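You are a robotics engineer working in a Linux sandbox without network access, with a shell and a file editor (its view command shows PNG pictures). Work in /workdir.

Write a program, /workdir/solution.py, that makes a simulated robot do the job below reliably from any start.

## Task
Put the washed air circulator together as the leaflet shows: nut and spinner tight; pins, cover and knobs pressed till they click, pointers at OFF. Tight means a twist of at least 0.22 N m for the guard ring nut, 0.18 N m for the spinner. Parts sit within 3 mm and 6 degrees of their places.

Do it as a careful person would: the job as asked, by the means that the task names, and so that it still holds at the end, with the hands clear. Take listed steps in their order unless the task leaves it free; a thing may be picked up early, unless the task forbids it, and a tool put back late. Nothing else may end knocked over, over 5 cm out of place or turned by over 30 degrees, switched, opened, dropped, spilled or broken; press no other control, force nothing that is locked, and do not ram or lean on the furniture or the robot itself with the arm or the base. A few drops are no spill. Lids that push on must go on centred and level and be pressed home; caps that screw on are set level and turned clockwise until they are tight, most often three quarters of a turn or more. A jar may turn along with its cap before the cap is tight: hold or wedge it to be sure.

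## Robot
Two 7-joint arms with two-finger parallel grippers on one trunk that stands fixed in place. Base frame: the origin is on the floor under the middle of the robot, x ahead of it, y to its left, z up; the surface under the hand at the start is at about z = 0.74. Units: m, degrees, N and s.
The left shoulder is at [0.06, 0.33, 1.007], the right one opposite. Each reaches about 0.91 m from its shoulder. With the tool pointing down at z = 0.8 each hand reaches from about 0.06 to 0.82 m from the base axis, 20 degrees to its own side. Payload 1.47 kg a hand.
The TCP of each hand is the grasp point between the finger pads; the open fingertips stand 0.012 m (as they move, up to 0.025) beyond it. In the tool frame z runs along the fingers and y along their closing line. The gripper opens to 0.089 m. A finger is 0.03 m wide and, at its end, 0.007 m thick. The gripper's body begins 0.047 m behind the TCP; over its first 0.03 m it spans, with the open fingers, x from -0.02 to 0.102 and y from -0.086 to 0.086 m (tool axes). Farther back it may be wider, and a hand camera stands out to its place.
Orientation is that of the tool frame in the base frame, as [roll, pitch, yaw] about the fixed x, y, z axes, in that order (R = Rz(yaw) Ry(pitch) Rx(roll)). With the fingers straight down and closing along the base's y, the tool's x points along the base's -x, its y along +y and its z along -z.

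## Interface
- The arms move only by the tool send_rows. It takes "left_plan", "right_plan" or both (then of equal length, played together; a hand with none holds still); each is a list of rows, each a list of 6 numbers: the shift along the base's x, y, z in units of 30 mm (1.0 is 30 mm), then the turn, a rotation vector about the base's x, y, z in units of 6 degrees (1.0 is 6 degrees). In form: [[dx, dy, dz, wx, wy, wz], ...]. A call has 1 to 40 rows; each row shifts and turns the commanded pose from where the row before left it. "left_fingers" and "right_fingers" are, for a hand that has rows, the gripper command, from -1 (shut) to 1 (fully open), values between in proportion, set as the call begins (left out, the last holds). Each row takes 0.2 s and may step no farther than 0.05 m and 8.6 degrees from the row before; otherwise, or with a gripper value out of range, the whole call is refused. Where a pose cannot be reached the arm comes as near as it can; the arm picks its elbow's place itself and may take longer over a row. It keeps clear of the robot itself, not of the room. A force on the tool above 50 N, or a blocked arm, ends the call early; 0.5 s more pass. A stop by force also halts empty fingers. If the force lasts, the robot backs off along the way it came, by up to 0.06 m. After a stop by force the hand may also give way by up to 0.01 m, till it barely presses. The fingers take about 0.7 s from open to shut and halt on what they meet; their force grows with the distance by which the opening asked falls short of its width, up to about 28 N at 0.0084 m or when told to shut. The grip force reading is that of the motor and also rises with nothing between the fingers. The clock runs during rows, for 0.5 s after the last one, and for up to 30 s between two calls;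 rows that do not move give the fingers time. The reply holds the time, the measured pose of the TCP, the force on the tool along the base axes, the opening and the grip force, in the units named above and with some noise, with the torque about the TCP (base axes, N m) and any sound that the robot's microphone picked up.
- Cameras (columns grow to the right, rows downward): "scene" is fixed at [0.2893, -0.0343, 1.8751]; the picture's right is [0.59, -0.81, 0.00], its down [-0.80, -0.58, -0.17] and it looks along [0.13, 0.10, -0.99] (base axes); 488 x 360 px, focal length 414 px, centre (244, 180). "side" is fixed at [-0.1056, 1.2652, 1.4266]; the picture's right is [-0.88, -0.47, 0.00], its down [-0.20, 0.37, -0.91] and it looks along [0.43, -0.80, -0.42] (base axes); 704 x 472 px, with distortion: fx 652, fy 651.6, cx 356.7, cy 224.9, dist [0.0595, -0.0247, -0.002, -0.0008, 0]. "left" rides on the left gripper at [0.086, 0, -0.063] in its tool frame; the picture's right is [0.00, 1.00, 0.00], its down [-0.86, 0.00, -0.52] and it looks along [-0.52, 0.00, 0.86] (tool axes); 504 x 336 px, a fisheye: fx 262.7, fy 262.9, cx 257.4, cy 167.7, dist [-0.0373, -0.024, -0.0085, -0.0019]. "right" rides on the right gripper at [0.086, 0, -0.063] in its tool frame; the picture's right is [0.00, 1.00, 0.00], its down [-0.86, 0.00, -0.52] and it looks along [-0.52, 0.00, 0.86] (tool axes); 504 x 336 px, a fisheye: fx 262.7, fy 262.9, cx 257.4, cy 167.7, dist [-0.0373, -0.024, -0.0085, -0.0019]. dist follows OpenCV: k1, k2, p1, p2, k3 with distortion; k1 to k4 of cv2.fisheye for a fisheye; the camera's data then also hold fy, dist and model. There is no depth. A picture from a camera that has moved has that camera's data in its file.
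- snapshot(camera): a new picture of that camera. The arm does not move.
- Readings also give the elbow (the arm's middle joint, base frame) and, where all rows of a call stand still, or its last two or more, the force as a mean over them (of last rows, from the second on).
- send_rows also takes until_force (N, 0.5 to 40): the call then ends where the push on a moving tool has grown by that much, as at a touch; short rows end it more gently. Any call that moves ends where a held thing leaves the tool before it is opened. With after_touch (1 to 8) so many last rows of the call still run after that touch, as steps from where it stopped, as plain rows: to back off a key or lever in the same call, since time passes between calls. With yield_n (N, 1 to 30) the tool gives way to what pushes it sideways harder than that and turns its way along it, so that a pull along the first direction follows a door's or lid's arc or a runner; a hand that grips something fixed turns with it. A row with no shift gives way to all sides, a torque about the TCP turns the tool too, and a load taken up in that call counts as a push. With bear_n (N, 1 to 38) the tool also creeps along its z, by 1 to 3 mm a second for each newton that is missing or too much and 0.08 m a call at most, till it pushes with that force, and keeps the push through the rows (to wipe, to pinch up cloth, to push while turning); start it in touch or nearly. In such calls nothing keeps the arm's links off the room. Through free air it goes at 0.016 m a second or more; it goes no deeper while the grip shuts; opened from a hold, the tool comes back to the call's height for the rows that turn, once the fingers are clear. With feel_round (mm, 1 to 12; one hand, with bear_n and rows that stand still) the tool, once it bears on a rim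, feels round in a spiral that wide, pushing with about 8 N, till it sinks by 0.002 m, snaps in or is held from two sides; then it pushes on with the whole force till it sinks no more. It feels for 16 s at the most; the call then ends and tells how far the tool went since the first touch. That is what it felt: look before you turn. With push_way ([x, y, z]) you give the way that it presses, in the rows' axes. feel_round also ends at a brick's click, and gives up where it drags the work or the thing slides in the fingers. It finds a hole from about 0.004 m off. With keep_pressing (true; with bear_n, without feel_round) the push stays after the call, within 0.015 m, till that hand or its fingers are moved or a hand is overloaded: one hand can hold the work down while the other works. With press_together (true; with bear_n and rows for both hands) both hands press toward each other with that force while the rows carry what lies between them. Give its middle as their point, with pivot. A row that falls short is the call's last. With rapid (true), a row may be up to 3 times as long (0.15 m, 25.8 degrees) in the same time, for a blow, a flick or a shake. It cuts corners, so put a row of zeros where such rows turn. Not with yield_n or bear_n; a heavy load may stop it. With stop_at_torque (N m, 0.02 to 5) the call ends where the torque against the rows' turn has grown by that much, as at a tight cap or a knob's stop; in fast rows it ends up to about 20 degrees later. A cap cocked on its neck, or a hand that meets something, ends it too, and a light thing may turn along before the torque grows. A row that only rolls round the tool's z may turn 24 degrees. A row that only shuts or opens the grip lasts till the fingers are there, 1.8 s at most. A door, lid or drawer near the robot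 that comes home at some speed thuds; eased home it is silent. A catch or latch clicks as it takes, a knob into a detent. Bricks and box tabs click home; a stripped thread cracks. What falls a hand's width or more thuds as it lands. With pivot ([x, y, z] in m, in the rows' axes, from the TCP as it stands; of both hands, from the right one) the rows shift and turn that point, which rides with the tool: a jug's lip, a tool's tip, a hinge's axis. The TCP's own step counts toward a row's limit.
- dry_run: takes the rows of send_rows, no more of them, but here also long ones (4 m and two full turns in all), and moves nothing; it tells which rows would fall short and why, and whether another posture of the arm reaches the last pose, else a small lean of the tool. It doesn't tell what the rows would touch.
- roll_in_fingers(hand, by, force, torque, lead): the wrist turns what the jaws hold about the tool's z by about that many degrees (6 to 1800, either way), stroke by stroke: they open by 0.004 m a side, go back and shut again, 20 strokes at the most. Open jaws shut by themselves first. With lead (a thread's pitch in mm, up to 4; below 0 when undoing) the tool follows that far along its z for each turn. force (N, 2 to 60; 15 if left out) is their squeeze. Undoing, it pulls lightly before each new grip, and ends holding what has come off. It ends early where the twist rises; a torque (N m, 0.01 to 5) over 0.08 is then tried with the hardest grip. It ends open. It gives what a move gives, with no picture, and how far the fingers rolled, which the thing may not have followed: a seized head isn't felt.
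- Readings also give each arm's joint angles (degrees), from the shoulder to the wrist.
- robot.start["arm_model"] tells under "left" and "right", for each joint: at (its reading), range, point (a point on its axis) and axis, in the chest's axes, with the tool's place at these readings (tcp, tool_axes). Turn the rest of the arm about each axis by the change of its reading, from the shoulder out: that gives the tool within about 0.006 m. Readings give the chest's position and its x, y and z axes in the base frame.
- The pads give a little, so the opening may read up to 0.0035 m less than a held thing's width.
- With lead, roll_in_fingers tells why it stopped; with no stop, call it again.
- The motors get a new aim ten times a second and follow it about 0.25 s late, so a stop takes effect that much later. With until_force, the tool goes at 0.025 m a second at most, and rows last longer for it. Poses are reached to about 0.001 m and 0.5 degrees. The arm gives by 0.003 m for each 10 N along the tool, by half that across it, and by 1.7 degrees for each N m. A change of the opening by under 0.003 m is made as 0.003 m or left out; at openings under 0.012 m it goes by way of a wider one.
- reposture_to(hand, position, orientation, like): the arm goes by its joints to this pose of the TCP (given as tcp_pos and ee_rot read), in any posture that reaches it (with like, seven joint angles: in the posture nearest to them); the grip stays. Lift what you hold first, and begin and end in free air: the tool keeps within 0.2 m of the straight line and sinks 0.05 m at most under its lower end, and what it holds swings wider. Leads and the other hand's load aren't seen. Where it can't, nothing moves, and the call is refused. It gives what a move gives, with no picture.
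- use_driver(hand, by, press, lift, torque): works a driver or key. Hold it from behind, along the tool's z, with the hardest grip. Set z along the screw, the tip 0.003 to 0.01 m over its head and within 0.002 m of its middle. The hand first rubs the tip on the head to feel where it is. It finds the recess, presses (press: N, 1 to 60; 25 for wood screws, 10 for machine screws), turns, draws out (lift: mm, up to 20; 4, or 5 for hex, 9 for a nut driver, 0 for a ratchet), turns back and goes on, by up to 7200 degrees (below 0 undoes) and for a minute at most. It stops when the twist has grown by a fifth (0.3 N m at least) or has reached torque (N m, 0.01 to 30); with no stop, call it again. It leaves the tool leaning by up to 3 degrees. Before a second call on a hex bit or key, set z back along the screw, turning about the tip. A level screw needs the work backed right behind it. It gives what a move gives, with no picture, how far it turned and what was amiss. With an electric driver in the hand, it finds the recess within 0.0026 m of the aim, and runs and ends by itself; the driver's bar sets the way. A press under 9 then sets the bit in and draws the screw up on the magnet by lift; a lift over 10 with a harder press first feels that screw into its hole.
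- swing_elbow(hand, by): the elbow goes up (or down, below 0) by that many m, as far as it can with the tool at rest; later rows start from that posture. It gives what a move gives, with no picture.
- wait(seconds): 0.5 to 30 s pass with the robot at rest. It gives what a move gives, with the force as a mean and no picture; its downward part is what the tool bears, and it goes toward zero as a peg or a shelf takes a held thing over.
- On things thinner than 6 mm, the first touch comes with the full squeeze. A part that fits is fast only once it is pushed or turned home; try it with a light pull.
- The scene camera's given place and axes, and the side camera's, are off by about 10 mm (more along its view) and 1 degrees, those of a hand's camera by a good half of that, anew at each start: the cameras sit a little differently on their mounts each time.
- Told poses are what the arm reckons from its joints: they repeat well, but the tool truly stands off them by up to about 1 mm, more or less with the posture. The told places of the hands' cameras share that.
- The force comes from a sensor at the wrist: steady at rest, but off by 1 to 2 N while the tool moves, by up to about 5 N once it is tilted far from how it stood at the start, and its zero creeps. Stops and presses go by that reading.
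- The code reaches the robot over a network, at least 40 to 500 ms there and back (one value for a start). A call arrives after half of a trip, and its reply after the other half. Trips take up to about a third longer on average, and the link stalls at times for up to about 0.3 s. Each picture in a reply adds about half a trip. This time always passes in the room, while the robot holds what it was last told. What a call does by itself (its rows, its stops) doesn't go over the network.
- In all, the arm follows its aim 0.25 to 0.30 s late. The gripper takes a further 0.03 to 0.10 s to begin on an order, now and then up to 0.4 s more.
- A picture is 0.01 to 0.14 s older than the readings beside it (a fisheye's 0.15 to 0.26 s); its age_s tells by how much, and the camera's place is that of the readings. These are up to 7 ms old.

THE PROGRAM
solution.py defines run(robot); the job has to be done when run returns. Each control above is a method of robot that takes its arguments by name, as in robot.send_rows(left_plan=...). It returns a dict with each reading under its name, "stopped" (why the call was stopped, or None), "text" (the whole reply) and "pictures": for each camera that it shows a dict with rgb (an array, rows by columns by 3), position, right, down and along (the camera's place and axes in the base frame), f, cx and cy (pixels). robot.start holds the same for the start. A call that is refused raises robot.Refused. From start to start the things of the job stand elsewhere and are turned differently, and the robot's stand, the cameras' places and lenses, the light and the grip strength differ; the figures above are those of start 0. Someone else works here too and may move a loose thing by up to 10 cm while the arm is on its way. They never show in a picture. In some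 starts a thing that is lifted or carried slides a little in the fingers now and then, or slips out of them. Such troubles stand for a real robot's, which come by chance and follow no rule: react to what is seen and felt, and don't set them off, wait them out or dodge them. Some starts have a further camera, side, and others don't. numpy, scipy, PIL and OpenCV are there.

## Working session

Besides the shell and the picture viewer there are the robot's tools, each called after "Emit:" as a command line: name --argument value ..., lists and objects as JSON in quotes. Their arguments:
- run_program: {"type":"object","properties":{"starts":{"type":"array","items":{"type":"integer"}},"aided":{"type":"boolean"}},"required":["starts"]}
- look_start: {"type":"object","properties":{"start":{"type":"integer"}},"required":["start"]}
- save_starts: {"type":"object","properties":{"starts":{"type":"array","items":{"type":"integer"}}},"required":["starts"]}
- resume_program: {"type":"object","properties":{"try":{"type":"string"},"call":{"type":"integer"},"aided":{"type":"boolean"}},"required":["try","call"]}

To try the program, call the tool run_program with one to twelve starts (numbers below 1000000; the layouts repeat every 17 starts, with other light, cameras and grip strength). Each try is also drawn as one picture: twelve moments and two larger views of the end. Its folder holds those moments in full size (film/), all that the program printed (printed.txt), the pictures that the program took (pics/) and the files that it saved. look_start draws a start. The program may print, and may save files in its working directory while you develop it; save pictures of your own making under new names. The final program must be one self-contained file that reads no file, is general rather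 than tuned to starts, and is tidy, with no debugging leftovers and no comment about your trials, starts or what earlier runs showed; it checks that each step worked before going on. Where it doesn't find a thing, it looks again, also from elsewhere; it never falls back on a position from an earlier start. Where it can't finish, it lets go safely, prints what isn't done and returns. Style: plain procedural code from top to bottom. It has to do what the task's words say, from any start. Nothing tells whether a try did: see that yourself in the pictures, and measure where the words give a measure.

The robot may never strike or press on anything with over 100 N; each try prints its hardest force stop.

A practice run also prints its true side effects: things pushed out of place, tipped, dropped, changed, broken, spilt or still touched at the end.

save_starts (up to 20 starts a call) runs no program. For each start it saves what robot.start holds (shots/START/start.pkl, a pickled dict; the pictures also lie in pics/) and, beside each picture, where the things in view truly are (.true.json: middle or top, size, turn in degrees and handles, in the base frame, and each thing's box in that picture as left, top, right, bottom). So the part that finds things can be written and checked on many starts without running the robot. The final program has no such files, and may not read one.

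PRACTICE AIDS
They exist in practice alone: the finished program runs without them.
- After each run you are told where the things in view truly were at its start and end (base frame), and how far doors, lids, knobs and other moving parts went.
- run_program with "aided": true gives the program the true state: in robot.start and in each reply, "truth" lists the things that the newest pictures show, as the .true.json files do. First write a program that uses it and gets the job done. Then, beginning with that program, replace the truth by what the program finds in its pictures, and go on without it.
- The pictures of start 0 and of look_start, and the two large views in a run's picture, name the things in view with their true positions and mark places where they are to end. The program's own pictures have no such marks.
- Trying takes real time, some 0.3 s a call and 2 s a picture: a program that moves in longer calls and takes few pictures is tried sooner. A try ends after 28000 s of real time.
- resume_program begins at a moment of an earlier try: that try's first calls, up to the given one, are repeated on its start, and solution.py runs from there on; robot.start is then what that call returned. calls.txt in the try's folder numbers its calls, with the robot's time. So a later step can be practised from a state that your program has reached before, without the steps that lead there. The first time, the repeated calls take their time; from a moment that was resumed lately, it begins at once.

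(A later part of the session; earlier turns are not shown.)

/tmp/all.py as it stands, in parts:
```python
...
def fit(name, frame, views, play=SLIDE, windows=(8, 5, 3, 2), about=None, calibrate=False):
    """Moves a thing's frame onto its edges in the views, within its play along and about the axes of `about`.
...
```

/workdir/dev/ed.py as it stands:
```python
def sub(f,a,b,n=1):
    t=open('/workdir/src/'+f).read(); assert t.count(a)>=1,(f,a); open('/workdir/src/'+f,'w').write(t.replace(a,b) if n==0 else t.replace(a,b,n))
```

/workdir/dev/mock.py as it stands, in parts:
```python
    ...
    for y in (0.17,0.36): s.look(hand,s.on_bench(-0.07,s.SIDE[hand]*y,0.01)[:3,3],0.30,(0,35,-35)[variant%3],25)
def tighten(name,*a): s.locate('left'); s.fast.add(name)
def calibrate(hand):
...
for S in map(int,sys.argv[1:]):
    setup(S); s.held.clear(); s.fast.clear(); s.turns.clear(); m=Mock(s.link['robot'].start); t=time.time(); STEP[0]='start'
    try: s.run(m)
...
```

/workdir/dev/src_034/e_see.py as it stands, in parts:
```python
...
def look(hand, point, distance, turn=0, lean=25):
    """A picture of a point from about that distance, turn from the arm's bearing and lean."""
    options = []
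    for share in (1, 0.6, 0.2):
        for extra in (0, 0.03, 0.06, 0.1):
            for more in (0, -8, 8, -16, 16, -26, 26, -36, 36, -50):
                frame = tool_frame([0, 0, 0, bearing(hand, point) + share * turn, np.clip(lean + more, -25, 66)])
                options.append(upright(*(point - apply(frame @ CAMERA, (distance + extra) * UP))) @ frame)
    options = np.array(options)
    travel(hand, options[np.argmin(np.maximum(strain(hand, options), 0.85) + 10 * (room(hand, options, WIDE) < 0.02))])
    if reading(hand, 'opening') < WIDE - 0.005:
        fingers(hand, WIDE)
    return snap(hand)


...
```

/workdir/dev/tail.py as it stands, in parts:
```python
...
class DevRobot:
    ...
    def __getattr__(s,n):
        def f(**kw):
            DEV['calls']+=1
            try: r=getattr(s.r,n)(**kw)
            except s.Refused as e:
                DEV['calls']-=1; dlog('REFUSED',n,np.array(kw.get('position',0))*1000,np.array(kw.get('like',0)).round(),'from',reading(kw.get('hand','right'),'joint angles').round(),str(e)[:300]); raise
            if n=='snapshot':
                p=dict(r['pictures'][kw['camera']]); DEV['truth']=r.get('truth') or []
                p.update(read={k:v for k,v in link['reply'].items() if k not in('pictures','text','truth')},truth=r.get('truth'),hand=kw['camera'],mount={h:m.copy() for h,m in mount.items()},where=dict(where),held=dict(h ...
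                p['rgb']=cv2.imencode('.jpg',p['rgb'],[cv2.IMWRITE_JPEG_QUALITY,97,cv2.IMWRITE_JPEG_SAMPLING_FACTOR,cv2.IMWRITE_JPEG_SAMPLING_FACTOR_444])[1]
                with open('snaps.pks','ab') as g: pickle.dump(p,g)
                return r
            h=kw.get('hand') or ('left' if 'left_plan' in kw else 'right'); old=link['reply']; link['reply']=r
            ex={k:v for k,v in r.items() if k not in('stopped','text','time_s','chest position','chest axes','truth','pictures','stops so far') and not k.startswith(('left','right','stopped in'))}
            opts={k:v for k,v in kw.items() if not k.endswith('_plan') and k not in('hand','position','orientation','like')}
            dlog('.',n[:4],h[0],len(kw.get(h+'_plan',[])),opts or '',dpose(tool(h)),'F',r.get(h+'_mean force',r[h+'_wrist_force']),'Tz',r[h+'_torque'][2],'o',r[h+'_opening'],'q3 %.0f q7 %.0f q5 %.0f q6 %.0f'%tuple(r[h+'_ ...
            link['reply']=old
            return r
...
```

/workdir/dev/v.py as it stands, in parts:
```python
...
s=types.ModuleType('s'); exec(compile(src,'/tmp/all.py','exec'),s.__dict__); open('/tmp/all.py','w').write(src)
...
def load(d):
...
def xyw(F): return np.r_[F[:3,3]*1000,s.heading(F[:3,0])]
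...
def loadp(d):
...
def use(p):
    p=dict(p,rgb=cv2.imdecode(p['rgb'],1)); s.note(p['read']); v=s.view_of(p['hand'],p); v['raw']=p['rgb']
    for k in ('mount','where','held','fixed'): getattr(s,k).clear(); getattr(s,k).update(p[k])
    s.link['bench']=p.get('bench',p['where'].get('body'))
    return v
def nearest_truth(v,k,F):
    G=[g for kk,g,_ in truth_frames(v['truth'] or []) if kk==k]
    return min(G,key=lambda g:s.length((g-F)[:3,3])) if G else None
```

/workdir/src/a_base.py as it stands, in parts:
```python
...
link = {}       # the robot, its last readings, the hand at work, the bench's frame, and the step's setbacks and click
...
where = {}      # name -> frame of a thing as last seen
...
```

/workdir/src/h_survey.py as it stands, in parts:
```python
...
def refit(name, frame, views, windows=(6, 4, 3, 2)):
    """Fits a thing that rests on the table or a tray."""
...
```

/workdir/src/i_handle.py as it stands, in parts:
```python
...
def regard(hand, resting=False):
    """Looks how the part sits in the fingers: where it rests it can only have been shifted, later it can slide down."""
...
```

```bash
cd /workdir/dev; sed -i 's/fast=set(fast),//' tail.py; sed -i "s/'fast',//g" res.py; sed -i 's/; s.fast.add(name)//; s/ s.fast.clear();//' mock.py; python - <<'E'
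from ed import sub
sub('e_see.py','''    """A picture of a point from about that distance, turn from the arm's bearing and lean."""
    options = []
''','''    """A picture of a point from about that distance, turn from the arm's bearing and lean; after a setback, from another side."""
    options, turn = [], turn + (0, 20, -20)[link['setbacks'] % 3]
''')
E
grep -n "press\|clicks" mock.py | cut -c1-200;  timeout 300 python mock.py 8 2>&1 | tail -4; sh mk.sh
cat > t43.py <<'E'
from v import *
import sys
for d,cs in (('35:120',(634,636)),('38:152',(598,602))):
    P=loadp(d); cs=[c for c in sorted(P) if c<=cs[1]][-2:]; V=[use(P[c]) for c in cs]; F=s.where['front guard']
    G=nearest_truth(V[1],'front guard',F)
    for f in (lambda: s.fit('front guard',F,V,s.FLAT), lambda: s.refit('front guard',F,V,(8,5,3,2))):
        r=f(); print(d,cs,xyw(r[0]),r[1],xyw(G))
P=loadp('35:120'); v=use(P[602]); s.snap=lambda h:v; print(xyw(s.load('right'))); s.regard('right'); print(xyw(s.load('right')),xyw(nearest_truth(v,'front guard',s.load('right'))))
E
python t43.py
```

```text
43:wrap('press',lambda n:PRESS.__setitem__(0,s.where[n][2,3]+s.BULK[s.kind(n)][0][1]+0.028),lambda:PRESS.__setitem__(0,0))
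   lay pin 2 right 0.027 (0.326 -0.286 0.775 s-79 l-25) -> (0.516 -0.143 0.775 s117 l-25) cost 1.2 off 0
   lay pin 3 right 0.027 (0.356 -0.211 0.771 s-25 l-2) -> (0.521 -0.082 0.771 s-60 l-2) cost 0.1 off 0
The air circulator is put together.
8 {'rows': 690, 'repo': 180} wall gap -0.0095 room (np.float64(0.006), 'pin 2', 'right') 61s
35:120 [633, 636] [619.31  88.6  876.    -2.86] 0.5259515570934256 [618.86  89.44 876.   -10.  ]
35:120 [633, 636] [619.48  88.5  876.   -10.09] 0.8477508650519031 [618.86  89.44 876.   -10.  ]
38:152 [598, 602] [705.44 144.73 876.    -2.44] 0.5121951219512195 [704.99 145.69 876.    -2.  ]
38:152 [598, 602] [705.45 144.73 876.    -2.44] 0.5365853658536586 [704.99 145.69 876.    -2.  ]
[619.52  90.1  892.17  -3.59]
[619.3   89.59 891.12  -8.02] [618.91  90.75 890.    -8.  ]
```

```bash
cd /workdir; L=runs/038_start151/log.txt; for n in $(grep -n "left the tool" $L | grep " \. " | cut -d: -f1); do sed -n "$((n-4)),$((n))p" $L | sed 's/ q3 .* ey [-0-9.]*//' | cut -c1-150; sed -n "$n,\$p" $L | grep -m1 "fit front guard\|fit rear guard\|fit impeller" | cut -c1-150; echo; done; grep -h "left the tool" runs/03[0-8]_*/log.txt runs/02[3-9]_*/log.txt | grep " \. " | sed 's/ q3 .*//' | cut -c1-120
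```

```text
 988.7 #573       fit front guard moved [ 0.7 -0.7  0.6] share 0.74 err [ 0.9 -0.2  0.7] true [0.683, -0.254, 0.771] yaw -90.0/-90 tilt 0/0
 988.7 #573        in hand [-29.9   1.1  64.6] err [ 0.9 -0.2  0.7] true [0.683, -0.254, 0.771] yaw -90.0/-90 tilt 0/0
 990.8 #574      . send r 6  (0.6931 -0.2537 0.8461 s15 l24) F [0.2, -0.1, -0.3] Tz 0.01 o 0.0405  
 990.8 #574     > insert right 0.005 0.002
 992.8 #575      . send r 8  (0.6930 -0.2530 0.9691 s15 l24) F [0.5, 0.2, 1.1] Tz -0.01 o 0.0 stopped in row 6 (right hand): the held thing left the t
1020.3 #592      fit front guard moved [-0.3  0.2  0. ] share 0.87 err [ 0.5 -0.5  0. ] true [0.681, -0.251, 0.771] yaw -90.0/-90 tilt 0/0

1031.2 #600       . send r 1 {'right_fingers': -1.0} (0.6915 -0.2509 0.8163 s15 l24) F [0.51, 0.18, 0.77] Tz 0.0 o 0.0405  
1031.2 #600      > regard right
1031.2 #601       fit front guard moved [ 0.3 -0.2  1.1] share 0.69 err [ 1.  -0.6  1.1] true [0.681, -0.251, 0.771] yaw -90.0/-90 tilt 0/0
1031.2 #601        in hand [-29.8   0.5  64.7] err [ 1.  -0.6  1.1] true [0.681, -0.251, 0.771] yaw -90.0/-90 tilt 0/0
1033.5 #602      . send r 6  (0.6916 -0.2516 0.8469 s15 l24) F [0.3, 0.2, 0.5] Tz -0.02 o 0.0145 stopped in row 6 (right hand): the held thing left th
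1077.5 #633      fit front guard moved [-0.2  0.3  0. ] share 0.89 err [ 0.4 -0.5  0. ] true [0.685, -0.25, 0.771] yaw -89.0/-89 tilt 0/0

1983.3 #1116      . send r 1 {'right_fingers': -1.0} (0.5964 -0.2778 0.7764 s22 l-23) F [-0.48, -0.69, 2.55] Tz -0.04 o 
 676.3 #440      . send l 8  (0.3666 0.3403 0.9343 s-31 l-0) F [0.1, 0.6, 0.2] Tz -0.01 o 0.0
1125.0 #607      . send r 8  (0.6753 -0.1912 0.9399 s14 l32) F [-0.2, -0.3, 0.8] Tz 0.04 o 0.0
 685.9 #392      . send l 8  (0.3658 0.3425 0.9712 s-0 l0) F [0.1, -0.3, -0.8] Tz 0.0 o 0.0
 992.8 #575      . send r 8  (0.6930 -0.2530 0.9691 s15 l24) F [0.5, 0.2, 1.1] Tz -0.01 o 0.0
1033.5 #602      . send r 6  (0.6916 -0.2516 0.8469 s15 l24) F [0.3, 0.2, 0.5] Tz -0.02 o 0.0145
1441.5 #894   . send l 6  (0.6667 0.0020 0.9560 s-30 l18) F [1.9, 1.3, -0.9] Tz -0.1 o 0.0064
1602.6 #1007     . repo r 0  (0.5644 -0.2512 0.8558 s-35 l-0) F [0.1, 0.3, -0.2] Tz 0.0 o 0.0
 943.5 #599      . send r 6  (0.6934 -0.2529 0.8458 s15 l24) F [0.0, -0.2, 0.2] Tz 0.05 o 0.0
 981.4 #627      . send r 7  (0.6917 -0.2538 0.9437 s15 l24) F [0.0, -0.4, 0.3] Tz 0.07 o 0.0
1683.5 #1002      . send r 1 {'right_fingers': -1.0} (0.4498 -0.1833 0.7821 s88 l-0) F [-1.72, -0.04, 3.44] Tz -0.03 o 0
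 534.7 #420      . send l 7  (0.4309 0.4127 0.9749 s-30 l-0) F [-0.1, -0.2, -0.7] Tz 0.01 o 0.0
 587.8 #458      . send l 7  (0.4345 0.5420 0.9695 s11 l0) F [-0.8, -0.4, -0.9] Tz 0.01 o 0.0
1635.1 #989     . repo r 0  (0.6421 -0.2014 0.8268 s97 l-20) F [0.9, -0.2, -0.2] Tz -0.06 o 0.0
```

Emit:
run_program --starts '[150,153,154,155,156,157,158,160,161,162,168,169]' --aided true

```text
start 150: the program ran to its end; ended at 1944 s after 1259 calls; force stops 0; side effects: none; picture: runs/039_start150/film.png
truly, at the start (base frame, m): fan body middle [0.695, 0.09, 0.82], turned -90.0 degrees; rear guard middle [0.727, 0.437, 0.764], turned -90.0 degrees; fan impeller middle [0.619, 0.291, 0.757], turned -90.0 degrees; front guard middle [0.733, -0.253, 0.771], turned -90.0 degrees; guard ring nut middle [0.795, -0.08, 0.751], turned -90.0 degrees; spinner middle [0.736, -0.092, 0.753], turned -4.0 degrees; centre cover middle [0.645, -0.057, 0.753], turned 52.0 degrees; locking pin middle [0.608, -0.222, 0.751], turned -41.0 degrees; locking pin middle [0.604, -0.259, 0.751], turned -62.0 degrees; locking pin middle [0.585, -0.293, 0.751], turned 112.0 degrees; control knob middle [0.549, -0.008, 0.748], turned -15.0 degrees; control knob middle [0.601, -0.163, 0.752], turned 35.0 degrees; guard tray middle [0.69, -0.195, 0.75], turned -90.0 degrees
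truly, at the end (base frame, m): fan body middle [0.695, 0.091, 0.82], turned -90.0 degrees; rear guard middle [0.724, 0.092, 0.86], turned -90.0 degrees; fan impeller middle [0.723, 0.091, 0.877], turned -105.0 degrees; front guard middle [0.711, 0.092, 0.903], turned -90.0 degrees; guard ring nut middle [0.72, 0.091, 0.85], turned -92.0 degrees; spinner middle [0.72, 0.091, 0.899], turned 9.0 degrees; centre cover middle [0.72, 0.092, 0.932], turned 128.0 degrees; locking pin middle [0.622, 0.091, 0.886], turned -73.0 degrees; locking pin middle [0.769, 0.007, 0.886], turned -109.0 degrees; locking pin middle [0.769, 0.177, 0.885], turned 71.0 degrees; control knob middle [0.615, 0.046, 0.775], turned -92.0 degrees; control knob middle [0.614, 0.136, 0.775], turned -91.0 degrees; blade tray middle [0.69, 0.375, 0.746], turned -90.0 degrees
truly, parts that move: socket bar switch turns from -6 (shut) to 6 (open) degrees: -6 at the start, -6 to -6 on the way, -6 at the end
The air circulator is put together.

start 153: the program ran to its end; ended at 2051 s after 1242 calls; force stops 0; side effects: none; picture: runs/039_start153/film.png
truly, at the start (base frame, m): fan body middle [0.445, 0.14, 0.82], turned -90.0 degrees; rear guard middle [0.477, 0.487, 0.764], turned -90.0 degrees; fan impeller middle [0.369, 0.341, 0.757], turned -90.0 degrees; front guard middle [0.483, -0.203, 0.771], turned -90.0 degrees; guard ring nut middle [0.545, -0.03, 0.751], turned -90.0 degrees; spinner middle [0.463, -0.045, 0.753], turned -95.0 degrees; centre cover middle [0.398, -0.03, 0.753], turned -90.0 degrees; locking pin middle [0.293, -0.158, 0.753], turned 59.0 degrees; locking pin middle [0.322, -0.234, 0.751], turned -13.0 degrees; locking pin middle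 [0.342, -0.276, 0.751], turned -55.0 degrees; control knob middle [0.346, 0.0, 0.752], turned -90.0 degrees; control knob middle [0.312, -0.109, 0.752], turned -136.0 degrees; guard tray middle [0.44, -0.145, 0.75], turned -90.0 degrees; fan leaflet middle [0.705, -0.01, 0.873], turned -90.0 degrees; blade tray middle [0.44, 0.425, 0.746], turned -90.0 degrees
truly, at the end (base frame, m): fan body middle [0.443, 0.141, 0.82], turned -90.0 degrees; rear guard middle [0.472, 0.141, 0.86], turned -90.0 degrees; fan impeller middle [0.471, 0.142, 0.877], turned -90.0 degrees; front guard middle [0.459, 0.142, 0.903], turned -90.0 degrees; guard ring nut middle [0.468, 0.141, 0.85], turned -138.0 degrees; spinner middle [0.468, 0.141, 0.899], turned -130.0 degrees; centre cover middle [0.468, 0.142, 0.932], turned -79.0 degrees; locking pin middle [0.517, 0.226, 0.886], turned 58.0 degrees; locking pin middle [0.518, 0.056, 0.885], turned -160.0 degrees; locking pin middle [0.37, 0.141, 0.885], turned 78.0 degrees; control knob middle [0.363, 0.096, 0.775], turned -90.0 degrees; control knob middle [0.363, 0.186, 0.775], turned -90.0 degrees; blade tray middle [0.44, 0.425, 0.746], turned -90.0 degrees; guard tray middle [0.441, -0.143, 0.75], turned -90.0 degrees
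truly, parts that move: socket bar switch turns from -6 (shut) to 6 (open) degrees: -6 at the start, -6 to -6 on the way, -6 at the end
Setback: the cover is not where it was
The air circulator is put together.

start 154: the program ran to its end; ended at 2082 s after 1098 calls; force stops 0; side effects: none; picture: runs/039_start154/film.png
truly, at the start (base frame, m): fan body middle [0.595, 0.09, 0.82], turned -90.0 degrees; rear guard middle [0.612, 0.436, 0.764], turned -90.0 degrees; fan impeller middle [0.505, 0.29, 0.757], turned -90.0 degrees; front guard middle [0.633, -0.253, 0.771], turned -90.0 degrees; guard ring nut middle [0.695, -0.08, 0.751], turned -90.0 degrees; spinner middle [0.607, -0.1, 0.753], turned 174.0 degrees; centre cover middle [0.538, -0.058, 0.753], turned -173.0 degrees; locking pin middle [0.47, -0.215, 0.76], turned -90.0 degrees; locking pin middle [0.451, -0.287, 0.751], turned -30.0 degrees; locking pin middle [0.501, -0.327, 0.751], turned -71.0 degrees; control knob middle [0.438, 0.007, 0.748], turned -78.0 degrees; control knob middle [0.477, -0.145, 0.752], turned -90.0 degrees; guard tray middle [0.59, -0.195, 0.75], turned -90.0 degrees; blade tray middle [0.575, 0.374, 0.746], turned -90.0 degrees
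truly, at the end (base frame, m): fan body middle [0.595, 0.092, 0.82], turned -94.0 degrees; rear guard middle [0.624, 0.089, 0.86], turned -94.0 degrees; fan impeller middle [0.62, 0.093, 0.877], turned 11.0 degrees; front guard middle [0.611, 0.091, 0.903], turned -94.0 degrees; guard ring nut middle [0.62, 0.09, 0.85], turned -113.0 degrees; spinner middle [0.62, 0.09, 0.899], turned -165.0 degrees; centre cover middle [0.62, 0.09, 0.932], turned -160.0 degrees; locking pin middle [0.522, 0.096, 0.885], turned -125.0 degrees; locking pin middle [0.674, 0.171, 0.886], turned 118.0 degrees; locking pin middle [0.664, 0.002, 0.886], turned -2.0 degrees; control knob middle [0.519, 0.142, 0.775], turned -94.0 degrees; control knob middle [0.512, 0.052, 0.775], turned -95.0 degrees; blade tray middle [0.575, 0.374, 0.746], turned -90.0 degrees
truly, parts that move: socket bar switch turns from -6 (shut) to 6 (open) degrees: -6 at the start, -6 to -6 on the way, -6 at the end
Setback: the fingers did not close on the front guard
The air circulator is put together.

start 155: the program ran to its end; ended at 1733 s after 1095 calls; force stops 0; side effects: none; picture: runs/039_start155/film.png
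truly, at the start (base frame, m): fan body middle [0.595, 0.09, 0.82], turned -90.0 degrees; rear guard middle [0.627, 0.437, 0.764], turned -90.0 degrees; fan impeller middle [0.519, 0.291, 0.757], turned -90.0 degrees; front guard middle [0.633, -0.253, 0.771], turned -90.0 degrees; guard ring nut middle [0.695, -0.08, 0.751], turned -90.0 degrees; spinner middle [0.437, 0.033, 0.749], turned -177.0 degrees; centre cover middle [0.548, -0.08, 0.753], turned -90.0 degrees; locking pin middle [0.456, -0.199, 0.751], turned 177.0 degrees; locking pin middle [0.478, -0.288, 0.751], turned -33.0 degrees; locking pin middle [0.511, -0.32, 0.751], turned -107.0 degrees; control knob middle [0.477, -0.058, 0.752], turned 134.0 degrees; control knob middle [0.462, -0.149, 0.752], turned 11.0 degrees; guard tray middle [0.59, -0.195, 0.75], turned -90.0 degrees; blade tray middle [0.59, 0.375, 0.746], turned -90.0 degrees
truly, at the end (base frame, m): fan body middle [0.594, 0.09, 0.82], turned -90.0 degrees; rear guard middle [0.624, 0.089, 0.86], turned -90.0 degrees; fan impeller middle [0.618, 0.093, 0.877], turned 15.0 degrees; front guard middle [0.61, 0.089, 0.903], turned -90.0 degrees; spinner middle [0.619, 0.09, 0.899], turned -46.0 degrees; centre cover middle [0.619, 0.089, 0.932], turned -93.0 degrees; locking pin middle [0.669, 0.174, 0.886], turned 145.0 degrees; locking pin middle [0.669, 0.004, 0.885], turned 45.0 degrees; locking pin middle [0.522, 0.089, 0.887], turned -62.0 degrees; control knob middle [0.514, 0.135, 0.775], turned -90.0 degrees; control knob middle [0.514, 0.045, 0.775], turned -90.0 degrees; blade tray middle [0.59, 0.375, 0.746], turned -90.0 degrees
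truly, parts that move: socket bar switch turns from -6 (shut) to 6 (open) degrees: -6 at the start, -6 to -6 on the way, -6 at the end
The air circulator is put together.

start 156: the program ran to its end; ended at 1680 s after 1076 calls; force stops 0; side effects: none; picture: runs/039_start156/film.png
truly, at the start (base frame, m): fan body middle [0.692, 0.145, 0.82], turned -90.0 degrees; rear guard middle [0.727, 0.487, 0.764], turned -90.0 degrees; fan impeller middle [0.619, 0.341, 0.757], turned -90.0 degrees; front guard middle [0.729, -0.198, 0.771], turned -90.0 degrees; guard ring nut middle [0.792, -0.025, 0.751], turned -90.0 degrees; spinner middle [0.707, -0.054, 0.753], turned 100.0 degrees; centre cover middle [0.652, -0.066, 0.753], turned 173.0 degrees; locking pin middle [0.544, -0.159, 0.751], turned 75.0 degrees; locking pin middle [0.566, -0.205, 0.76], turned -90.0 degrees; locking pin middle [0.546, -0.285, 0.751], turned 92.0 degrees; control knob middle [0.611, 0.002, 0.752], turned -59.0 degrees; control knob middle [0.549, -0.106, 0.752], turned -122.0 degrees; guard tray middle [0.686, -0.14, 0.75], turned -90.0 degrees
truly, at the end (base frame, m): fan body middle [0.691, 0.146, 0.82], turned -90.0 degrees; rear guard middle [0.72, 0.147, 0.86], turned -90.0 degrees; fan impeller middle [0.719, 0.146, 0.877], turned -105.0 degrees; front guard middle [0.707, 0.147, 0.903], turned -90.0 degrees; guard ring nut middle [0.716, 0.146, 0.85], turned -94.0 degrees; spinner middle [0.716, 0.146, 0.899], turned 111.0 degrees; centre cover middle [0.716, 0.147, 0.932], turned -175.0 degrees; locking pin middle [0.765, 0.231, 0.886], turned 44.0 degrees; locking pin middle [0.618, 0.147, 0.887], turned -61.0 degrees; locking pin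 middle [0.765, 0.062, 0.885], turned -3.0 degrees; control knob middle [0.611, 0.101, 0.775], turned -90.0 degrees; control knob middle [0.611, 0.191, 0.775], turned -89.0 degrees; blade tray middle [0.69, 0.425, 0.746], turned -90.0 degrees
truly, parts that move: socket bar switch turns from -6 (shut) to 6 (open) degrees: -6 at the start, -6 to -6 on the way, -6 at the end
The air circulator is put together.

start 157: the program ran to its end; ended at 2349 s after 1193 calls; force stops 0; side effects: none; picture: runs/039_start157/film.png
truly, at the start (base frame, m): fan body middle [0.595, 0.09, 0.82], turned -90.0 degrees; rear guard middle [0.627, 0.437, 0.764], turned -90.0 degrees; fan impeller middle [0.519, 0.291, 0.757], turned -90.0 degrees; front guard middle [0.633, -0.253, 0.771], turned -90.0 degrees; guard ring nut middle [0.695, -0.08, 0.751], turned -90.0 degrees; spinner middle [0.536, -0.113, 0.753], turned -105.0 degrees; centre cover middle [0.54, -0.047, 0.754], turned -122.0 degrees; locking pin middle [0.504, -0.191, 0.751], turned -34.0 degrees; locking pin middle [0.498, -0.245, 0.751], turned -47.0 degrees; locking pin middle [0.526, -0.366, 0.752], turned -103.0 degrees; control knob middle [0.455, -0.05, 0.752], turned 57.0 degrees; control knob middle [0.453, -0.132, 0.752], turned -99.0 degrees; guard tray middle [0.59, -0.195, 0.75], turned -90.0 degrees
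truly, at the end (base frame, m): fan body middle [0.595, 0.093, 0.82], turned -95.0 degrees; rear guard middle [0.624, 0.09, 0.86], turned -97.0 degrees; fan impeller middle [0.623, 0.091, 0.877], turned -101.0 degrees; front guard middle [0.611, 0.092, 0.903], turned -97.0 degrees; guard ring nut middle [0.62, 0.091, 0.85], turned -116.0 degrees; spinner middle [0.62, 0.091, 0.899], turned -175.0 degrees; centre cover middle [0.541, -0.046, 0.754], turned -122.0 degrees; locking pin middle [0.658, 0.0, 0.886], turned 3.0 degrees; locking pin middle [0.523, 0.102, 0.886], turned -13.0 degrees; locking pin middle [0.688, -0.241, 0.751], turned -69.0 degrees; control knob middle [0.52, 0.145, 0.775], turned -95.0 degrees; control knob middle [0.511, 0.056, 0.775], turned -96.0 degrees; blade tray middle [0.59, 0.375, 0.746], turned -90.0 degrees
Setback: the right arm was stopped on its way: stopped in row 8 (right hand): the held thing left the tool; the commanded pose is now the measured one
Setback: the fingers met something beside the front guard
Setback: the right arm was stopped on its way: stopped (right hand): the arm was blocked (forearm on something outside); the commanded pose is now the measured one
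Setback: the right arm was stopped on its way: stopped (right hand): the arm was blocked (forearm on something outside); the commanded pose is now the measured one
Setback: the right hand was stopped: stopped in row 4 (right hand): the arm was blocked (forearm on something outside); the commanded pose is now the measured one
Setback: the right hand was stopped: stopped in row 4 (right hand): the arm was blocked (forearm on something outside); the commanded pose is now the measured one
Setback: the right arm was stopped on its way: stopped (right hand): the arm was blocked (forearm on something outside); the commanded pose is now the measured one
Setback: the right hand was stopped: stopped in row 4 (right hand): the arm was blocked (forearm on something outside); the commanded pose is now the measured one
Setback: the right hand was stopped: stopped in row 4 (right hand): the arm was blocked; the commanded pose is now the measured one
Setback: the right hand was stopped: stopped in row 3 (right hand): the arm was blocked; the commanded pose is now the measured one
Setback: the right hand was stopped: stopped in row 3 (right hand): the arm was blocked (forearm on something outside); the commanded pose is now the measured one
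Setback: the right hand was stopped: stopped in row 3 (right hand): the arm was blocked (forearm on something outside); the commanded pose is now the measured one
Setback: the right hand was stopped: stopped in row 3 (right hand): the arm was blocked (forearm on something outside); the commanded pose is now the measured one
Setback: the right hand was stopped: stopped in row 3 (right hand): the arm was blocked (forearm on something outside); the commanded pose is now the measured one
Setback: the right hand was stopped: stopped in row 3 (right hand): the arm was blocked; the commanded pose is now the measured one
Setback: the right hand was stopped: stopped in row 4 (right hand): the arm was blocked (forearm on something outside); the commanded pose is now the measured one
Not done: pin 3, cover

start 158: the program ran to its end; ended at 2021 s after 1259 calls; force stops 0; side effects: none; picture: runs/039_start158/film.png
truly, at the start (base frame, m): fan body middle [0.645, 0.14, 0.82], turned -90.0 degrees; rear guard middle [0.677, 0.487, 0.764], turned -90.0 degrees; fan impeller middle [0.569, 0.341, 0.757], turned -90.0 degrees; front guard middle [0.683, -0.203, 0.771], turned -90.0 degrees; guard ring nut middle [0.745, -0.03, 0.751], turned -90.0 degrees; spinner middle [0.67, -0.03, 0.753], turned -90.0 degrees; centre cover middle [0.586, -0.007, 0.753], turned -89.0 degrees; locking pin middle [0.558, -0.159, 0.751], turned 116.0 degrees; locking pin middle [0.523, -0.238, 0.751], turned 130.0 degrees; locking pin middle [0.554, -0.293, 0.751], turned 15.0 degrees; control knob middle [0.527, -0.03, 0.752], turned -90.0 degrees; control knob middle [0.548, -0.115, 0.752], turned 25.0 degrees; guard tray middle [0.64, -0.145, 0.75], turned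 -90.0 degrees
truly, at the end (base frame, m): fan body middle [0.645, 0.142, 0.82], turned -94.0 degrees; rear guard middle [0.674, 0.14, 0.86], turned -93.0 degrees; fan impeller middle [0.673, 0.14, 0.877], turned -94.0 degrees; front guard middle [0.661, 0.141, 0.903], turned -93.0 degrees; guard ring nut middle [0.67, 0.14, 0.85], turned -81.0 degrees; spinner middle [0.67, 0.14, 0.899], turned -113.0 degrees; centre cover middle [0.67, 0.14, 0.932], turned -14.0 degrees; locking pin middle [0.572, 0.145, 0.885], turned 64.0 degrees; locking pin middle [0.724, 0.222, 0.885], turned 49.0 degrees; locking pin middle [0.714, 0.052, 0.886], turned -39.0 degrees; control knob middle [0.562, 0.102, 0.775], turned -95.0 degrees; control knob middle [0.568, 0.192, 0.775], turned -93.0 degrees; blade tray middle [0.64, 0.425, 0.746], turned -90.0 degrees
truly, parts that move: socket bar switch turns from -6 (shut) to 6 (open) degrees: -6 at the start, -6 to -6 on the way, -6 at the end
Setback: the fingers did not close on the pin
The air circulator is put together.

start 160: the program ran to its end; ended at 1910 s after 1226 calls; force stops 0; side effects: none; picture: runs/039_start160/film.png
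truly, at the start (base frame, m): fan body middle [0.588, 0.091, 0.82], turned -90.0 degrees; rear guard middle [0.627, 0.437, 0.764], turned -90.0 degrees; fan impeller middle [0.519, 0.291, 0.757], turned -90.0 degrees; front guard middle [0.624, -0.252, 0.771], turned -90.0 degrees; guard ring nut middle [0.687, -0.079, 0.751], turned -90.0 degrees; spinner middle [0.612, -0.079, 0.753], turned -90.0 degrees; centre cover middle [0.523, -0.098, 0.753], turned -103.0 degrees; locking pin middle [0.442, -0.223, 0.751], turned 81.0 degrees; locking pin middle [0.444, -0.268, 0.751], turned 106.0 degrees; locking pin middle [0.49, -0.294, 0.751], turned 9.0 degrees; control knob middle [0.459, -0.061, 0.752], turned -163.0 degrees; control knob middle [0.469, -0.143, 0.752], turned -90.0 degrees; guard tray middle [0.581, -0.193, 0.75], turned -90.0 degrees; blade tray middle [0.59, 0.375, 0.746], turned -90.0 degrees
truly, at the end (base frame, m): fan body middle [0.588, 0.094, 0.82], turned -95.0 degrees; rear guard middle [0.617, 0.092, 0.86], turned -94.0 degrees; fan impeller middle [0.614, 0.096, 0.877], turned -19.0 degrees; front guard middle [0.604, 0.093, 0.903], turned -94.0 degrees; guard ring nut middle [0.613, 0.092, 0.85], turned -101.0 degrees; spinner middle [0.613, 0.092, 0.899], turned -54.0 degrees; centre cover middle [0.613, 0.092, 0.932], turned -78.0 degrees; locking pin middle [0.655, 0.004, 0.886], turned 35.0 degrees; locking pin middle [0.668, 0.173, 0.886], turned 31.0 degrees; locking pin middle [0.515, 0.1, 0.886], turned 59.0 degrees; control knob middle [0.512, 0.146, 0.775], turned -94.0 degrees; control knob middle [0.505, 0.056, 0.775], turned -95.0 degrees; blade tray middle [0.59, 0.375, 0.746], turned -90.0 degrees
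truly, parts that move: socket bar switch turns from -6 (shut) to 6 (open) degrees: -6 at the start, -6 to -6 on the way, -6 at the end
The air circulator is put together.

start 161: the program ran to its end; ended at 1727 s after 1211 calls; force stops 0; side effects: none; picture: runs/039_start161/film.png
truly, at the start (base frame, m): fan body middle [0.445, 0.14, 0.82], turned -90.0 degrees; rear guard middle [0.477, 0.487, 0.764], turned -90.0 degrees; fan impeller middle [0.369, 0.341, 0.757], turned -90.0 degrees; front guard middle [0.483, -0.203, 0.771], turned -90.0 degrees; guard ring nut middle [0.545, -0.03, 0.751], turned -90.0 degrees; spinner middle [0.431, -0.058, 0.753], turned 79.0 degrees; centre cover middle [0.378, -0.01, 0.753], turned -91.0 degrees; locking pin middle [0.291, -0.131, 0.754], turned -2.0 degrees; locking pin middle [0.346, -0.206, 0.751], turned -115.0 degrees; locking pin middle [0.326, -0.286, 0.751], turned 6.0 degrees; control knob middle [0.297, 0.056, 0.748], turned 74.0 degrees; control knob middle [0.327, -0.095, 0.752], turned -90.0 degrees; guard tray middle [0.44, -0.145, 0.75], turned -90.0 degrees; fan leaflet middle [0.705, -0.01, 0.873], turned -90.0 degrees
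truly, at the end (base frame, m): fan body middle [0.445, 0.14, 0.82], turned -90.0 degrees; rear guard middle [0.474, 0.139, 0.86], turned -90.0 degrees; fan impeller middle [0.473, 0.14, 0.877], turned -91.0 degrees; front guard middle [0.46, 0.14, 0.903], turned -90.0 degrees; guard ring nut middle [0.47, 0.14, 0.85], turned -125.0 degrees; spinner middle [0.47, 0.14, 0.899], turned 133.0 degrees; centre cover middle [0.469, 0.14, 0.932], turned 25.0 degrees; locking pin middle [0.372, 0.14, 0.886], turned 129.0 degrees; locking pin middle [0.519, 0.224, 0.885], turned -179.0 degrees; locking pin middle [0.518, 0.054, 0.885], turned -159.0 degrees; control knob middle [0.365, 0.095, 0.775], turned -93.0 degrees; control knob middle [0.365, 0.185, 0.775], turned -90.0 degrees; blade tray middle [0.44, 0.425, 0.746], turned -90.0 degrees; guard tray middle [0.441, -0.145, 0.75], turned -90.0 degrees
truly, parts that move: socket bar switch turns from -6 (shut) to 6 (open) degrees: -6 at the start, -6 to -6 on the way, -6 at the end
The air circulator is put together.

start 162: the program ran to its end; ended at 1778 s after 1174 calls; force stops 0; side effects: none; picture: runs/039_start162/film.png
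truly, at the start (base frame, m): fan body middle [0.695, 0.09, 0.82], turned -90.0 degrees; rear guard middle [0.727, 0.437, 0.764], turned -90.0 degrees; fan impeller middle [0.619, 0.291, 0.757], turned -90.0 degrees; front guard middle [0.733, -0.253, 0.771], turned -90.0 degrees; guard ring nut middle [0.795, -0.08, 0.751], turned -90.0 degrees; spinner middle [0.72, -0.08, 0.753], turned -90.0 degrees; centre cover middle [0.652, -0.116, 0.753], turned -135.0 degrees; locking pin middle [0.57, -0.215, 0.76], turned -90.0 degrees; locking pin middle [0.552, -0.247, 0.751], turned 42.0 degrees; locking pin middle [0.528, -0.361, 0.747], turned -139.0 degrees; control knob middle [0.577, -0.08, 0.752], turned -90.0 degrees; control knob middle [0.577, -0.145, 0.752], turned -90.0 degrees; guard tray middle [0.69, -0.195, 0.75], turned -90.0 degrees
truly, at the end (base frame, m): fan body middle [0.695, 0.09, 0.82], turned -90.0 degrees; rear guard middle [0.724, 0.09, 0.86], turned -90.0 degrees; fan impeller middle [0.723, 0.089, 0.877], turned -106.0 degrees; front guard middle [0.71, 0.09, 0.903], turned -90.0 degrees; guard ring nut middle [0.72, 0.09, 0.85], turned -100.0 degrees; spinner middle [0.72, 0.09, 0.899], turned -81.0 degrees; centre cover middle [0.719, 0.09, 0.932], turned -117.0 degrees; locking pin middle [0.622, 0.09, 0.886], turned -87.0 degrees; locking pin middle [0.769, 0.174, 0.886], turned 85.0 degrees; locking pin middle [0.768, 0.005, 0.886], turned -94.0 degrees; control knob middle [0.615, 0.136, 0.775], turned -89.0 degrees; control knob middle [0.615, 0.046, 0.775], turned -90.0 degrees; blade tray middle [0.69, 0.375, 0.746], turned -90.0 degrees
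truly, parts that move: socket bar switch turns from -6 (shut) to 6 (open) degrees: -6 at the start, -6 to -6 on the way, -6 at the end
Setback: the impeller is not where it was
The air circulator is put together.

start 168: the program ran to its end; ended at 1756 s after 1117 calls; force stops 0; side effects: none; picture: runs/039_start168/film.png
truly, at the start (base frame, m): fan body middle [0.645, 0.09, 0.82], turned -90.0 degrees; rear guard middle [0.677, 0.437, 0.764], turned -90.0 degrees; fan impeller middle [0.569, 0.291, 0.757], turned -90.0 degrees; front guard middle [0.683, -0.253, 0.771], turned -90.0 degrees; guard ring nut middle [0.745, -0.08, 0.751], turned -90.0 degrees; spinner middle [0.682, -0.103, 0.753], turned -122.0 degrees; centre cover middle [0.598, -0.08, 0.753], turned -90.0 degrees; locking pin middle [0.52, -0.215, 0.76], turned -90.0 degrees; locking pin middle [0.491, -0.266, 0.754], turned -3.0 degrees; locking pin middle [0.501, -0.31, 0.751], turned 76.0 degrees; control knob middle [0.546, -0.086, 0.752], turned 6.0 degrees; control knob middle [0.55, -0.144, 0.752], turned 149.0 degrees; guard tray middle [0.64, -0.195, 0.75], turned -90.0 degrees
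truly, at the end (base frame, m): fan body middle [0.645, 0.09, 0.82], turned -90.0 degrees; rear guard middle [0.677, 0.437, 0.764], turned -90.0 degrees; fan impeller middle [0.569, 0.291, 0.757], turned -90.0 degrees; front guard middle [0.683, -0.253, 0.771], turned -90.0 degrees; guard ring nut middle [0.745, -0.08, 0.751], turned -90.0 degrees; spinner middle [0.682, -0.103, 0.753], turned -122.0 degrees; centre cover middle [0.598, -0.08, 0.753], turned -90.0 degrees; locking pin middle [0.52, -0.215, 0.76], turned -90.0 degrees; locking pin middle [0.491, -0.266, 0.754], turned -18.0 degrees; locking pin middle [0.498, -0.309, 0.751], turned 161.0 degrees; control knob middle [0.565, 0.135, 0.775], turned -90.0 degrees; control knob middle [0.604, 0.122, 0.774], turned -112.0 degrees; blade tray middle [0.64, 0.375, 0.746], turned -90.0 degrees
truly, parts that move: socket bar switch turns from -6 (shut) to 6 (open) degrees: -6 at the start, -6 to -6 on the way, -6 at the end
Setback: the left arm was stopped on its way: stopped (left hand): the held thing left the tool; the commanded pose is now the measured one
Setback: the knob did not go into its place
Setback: the knob did not go into its place
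Setback: the knob did not go into its place
Setback: the knob is not to be seen
Setback: the knob is not to be seen
Setback: the knob is not to be seen
Setback: the knob is not to be seen
Setback: the knob is not to be seen
Setback: the knob is not to be seen
Setback: the knob is not to be seen
Setback: the knob is not to be seen
Setback: the knob is not to be seen
Setback: the knob is not to be seen
Setback: the knob is not to be seen
Setback: the knob is not to be seen
Not done: knob 2, rear guard, nut, impeller, spinner, front guard, pin 1, pin 2, pin 3, cover

start 169: the program ran to its end; ended at 2073 s after 1118 calls; force stops 0; side effects: none; picture: runs/039_start169/film.png
truly, at the start (base frame, m): fan body middle [0.686, 0.145, 0.82], turned -91.0 degrees; rear guard middle [0.727, 0.487, 0.764], turned -90.0 degrees; fan impeller middle [0.619, 0.341, 0.757], turned -90.0 degrees; front guard middle [0.72, -0.198, 0.771], turned -91.0 degrees; guard ring nut middle [0.784, -0.026, 0.751], turned -91.0 degrees; spinner middle [0.709, -0.025, 0.753], turned -91.0 degrees; centre cover middle [0.637, -0.024, 0.753], turned -91.0 degrees; locking pin middle [0.578, -0.131, 0.751], turned 104.0 degrees; locking pin middle [0.557, -0.203, 0.76], turned -91.0 degrees; locking pin middle [0.593, -0.33, 0.747], turned -23.0 degrees; control knob middle [0.573, 0.008, 0.752], turned -28.0 degrees; control knob middle [0.565, -0.088, 0.752], turned -91.0 degrees; guard tray middle [0.678, -0.14, 0.75], turned -91.0 degrees
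truly, at the end (base frame, m): fan body middle [0.686, 0.146, 0.82], turned -91.0 degrees; rear guard middle [0.714, 0.145, 0.86], turned -91.0 degrees; fan impeller middle [0.714, 0.145, 0.877], turned -105.0 degrees; front guard middle [0.701, 0.145, 0.903], turned -91.0 degrees; guard ring nut middle [0.711, 0.145, 0.85], turned -95.0 degrees; spinner middle [0.711, 0.145, 0.899], turned -110.0 degrees; centre cover middle [0.71, 0.145, 0.932], turned -74.0 degrees; locking pin middle [0.758, 0.059, 0.886], turned -10.0 degrees; locking pin middle [0.612, 0.146, 0.886], turned -60.0 degrees; locking pin middle [0.76, 0.229, 0.885], turned 68.0 degrees; control knob middle [0.605, 0.102, 0.775], turned -91.0 degrees; control knob middle [0.606, 0.192, 0.775], turned -91.0 degrees; blade tray middle [0.69, 0.425, 0.746], turned -90.0 degrees
truly, parts that move: socket bar switch turns from -6 (shut) to 6 (open) degrees: -6 at the start, -6 to -6 on the way, -6 at the end
The air circulator is put together.
```

```bash
cd /workdir; L=runs/039_start168/log.txt; grep -v " \. " $L | sed -n '/> fit_knob knob 2/,$p' | grep -v "fit tray\|! bring\|! install\|! fit_knob" | cut -c1-185 | head -48; n=$(grep -n "left the tool" $L | head -1 | cut -d: -f1); sed -n "$((n-8)),$((n))p" $L | sed 's/ ey [-0-9.]*//' | cut -c1-170
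```

```text
 761.0 #574  > fit_knob knob 2
 761.0 #574   > find knob 2
 761.0 #574    > survey right 0
 770.1 #582      seen rear guard(2,347) front guard(24,-344) impeller(-105,201) cover(-70,-171) spinner(14,-194) nut(77,-171) pin 1(-148,-305) pin 2(-175,-412) pin 3(-193,-357)
 770.1 #582    > survey left 0
 781.6 #588      seen rear guard(3,347) front guard(24,-344) impeller(-104,201) cover(-70,-171) spinner(14,-194) nut(77,-171) pin 1(-148,-305) pin 2(-175,-412) pin 3(-193,-357)
 781.6 #588    > survey right 1
 793.8 #596      seen rear guard(3,347) front guard(24,-344) impeller(-104,201) cover(-70,-171) spinner(14,-194) nut(77,-172) pin 1(-148,-306) pin 2(-193,-358) pin 3(-174,-413)
 793.8 #596    > survey left 1
 807.8 #604      seen rear guard(3,346) front guard(24,-344) impeller(-104,200) cover(-70,-171) spinner(14,-194) nut(77,-172) pin 1(-148,-306) pin 2(-193,-358) pin 3(-174,-413)
 807.8 #604    > survey right 2
 822.9 #612      seen rear guard(3,346) front guard(24,-344) impeller(-104,200) cover(-71,-170) spinner(14,-194) nut(76,-171) pin 1(-149,-305) pin 2(-175,-412) pin 3(-195,-362)
 822.9 #612    > survey left 2
 839.2 #620      seen rear guard(2,348) front guard(24,-344) impeller(-104,201) cover(-71,-170) spinner(14,-194) nut(76,-171) pin 1(-149,-305) pin 2(-175,-412) pin 3(-195,-362)
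 839.2 #620    ! find Setback('the knob is not to be seen')
 839.2 #620  > recover
 839.2 #620  > fit_knob knob 2
 839.2 #620   > find knob 2
 839.2 #620    > survey right 0
 852.6 #628      seen rear guard(2,348) front guard(24,-344) impeller(-104,201) cover(-70,-171) spinner(14,-194) nut(78,-172) pin 1(-174,-413) pin 2(-193,-358) pin 3(-149,-306)
 852.6 #628    > survey left 0
 863.0 #633      seen rear guard(3,346) front guard(24,-344) impeller(-105,200) cover(-70,-171) spinner(14,-194) nut(78,-172) pin 1(-174,-413) pin 2(-193,-358) pin 3(-149,-306)
 863.0 #633    > survey right 1
 873.2 #641      seen rear guard(3,346) front guard(24,-344) impeller(-105,200) cover(-70,-171) spinner(14,-194) nut(77,-172) pin 1(-148,-306) pin 2(-194,-363) pin 3(-174,-412)
 873.2 #641    > survey left 1
 886.4 #649      seen rear guard(3,346) front guard(24,-344) impeller(-104,201) cover(-70,-171) spinner(14,-194) nut(77,-172) pin 1(-148,-306) pin 2(-194,-363) pin 3(-174,-412)
 886.4 #649    > survey right 2
 900.8 #657      seen rear guard(3,346) front guard(25,-344) impeller(-104,201) cover(-71,-170) spinner(14,-193) nut(76,-171) pin 1(-148,-305) pin 2(-174,-412) pin 3(-192,-357)
 900.8 #657    > survey left 2
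 914.9 #665      seen rear guard(4,347) front guard(25,-344) impeller(-104,200) cover(-71,-170) spinner(14,-193) nut(76,-171) pin 1(-148,-305) pin 2(-174,-412) pin 3(-192,-357)
 914.9 #665    ! find Setback('the knob is not to be seen')
 914.9 #665  > recover
 914.9 #665  > fit_knob knob 2
 914.9 #665   > find knob 2
 914.9 #665    > survey right 0
 929.6 #673      seen rear guard(4,347) front guard(24,-343) impeller(-104,200) cover(-70,-170) spinner(14,-193) nut(77,-171) pin 1(-175,-412) pin 2(-148,-305) pin 3(-193,-357)
 929.6 #673    > survey left 0
 939.5 #678      seen rear guard(3,347) front guard(24,-343) impeller(-104,201) cover(-70,-170) spinner(14,-193) nut(77,-171) pin 1(-175,-412) pin 2(-148,-305) pin 3(-193,-357)
 939.5 #678    > survey right 1
 949.8 #686      seen rear guard(3,347) front guard(24,-344) impeller(-104,201) cover(-70,-171) spinner(14,-194) nut(78,-172) pin 1(-148,-305) pin 2(-193,-358) pin 3(-174,-413)
 949.8 #686    > survey left 1
 962.4 #694      seen rear guard(3,346) front guard(24,-344) impeller(-104,201) cover(-70,-171) spinner(14,-194) nut(78,-172) pin 1(-148,-305) pin 2(-193,-358) pin 3(-174,-413)
 962.4 #694    > survey right 2
 975.9 #702      seen rear guard(3,346) front guard(24,-344) impeller(-104,201) cover(-71,-171) spinner(14,-193) nut(78,-170) pin 1(-148,-305) pin 2(-174,-412) pin 3(-195,-362)
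 975.9 #702    > survey left 2
 990.3 #710      seen rear guard(2,347) front guard(24,-344) impeller(-104,201) cover(-71,-171) spinner(14,-193) nut(78,-170) pin 1(-148,-305) pin 2(-174,-412) pin 3(-195,-362)
 990.3 #710    ! find Setback('the knob is not to be seen')
 990.3 #710  > recover
 141.8 #86       . send l 2  (0.5497 -0.1439 0.7758 s-77 l8) F [0.1, -0.4, 0.2] Tz -0.01 o 0.0403 q3 2 q7 -36 q5 4 q6 46  
 142.8 #87       . send l 1 {'left_fingers': -1.0} (0.5496 -0.1439 0.7757 s-77 l8) F [0.21, -0.46, 0.23] Tz -0.02 o 0.0259 q3 2 q7 -36 q5 4 q6 46  
 142.8 #87      > regard left
 142.8 #88       fit pointer moved [-0.4  0.1  0. ] share 0.84 err [ 0.4 -0.3 -0.8] true [0.549, -0.144, 0.753] yaw 149.0/-212 tilt 0/0
 142.8 #88        in hand [-4.1  0.2 31.4] err [ 0.4 -0.3 -0.8] true [0.549, -0.144, 0.753] yaw 149.0/-212 tilt 0/0
 144.8 #89      . send l 6  (0.5495 -0.1446 0.8058 s-77 l8) F [0.2, -0.3, 0.1] Tz -0.02 o 0.0259 q3 2 q7 -36 q5 4 q6 50  
 144.8 #89     > insert left 0.01 0.002
 146.5 #90      . send l 4  (0.5495 -0.1449 0.8768 s-77 l8) F [0.2, -0.5, 0.2] Tz -0.01 o 0.0259 q3 3 q7 -35 q5 3 q6 58  
 149.4 #91      . repo l 0  (0.5699 0.1202 0.8773 s37 l8) F [1.0, 0.2, 0.3] Tz 0.0 o 0.0 q3 1 q7 68 q5 -10 q6 48 stopped (left hand): the held thing left the tool; the co
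```

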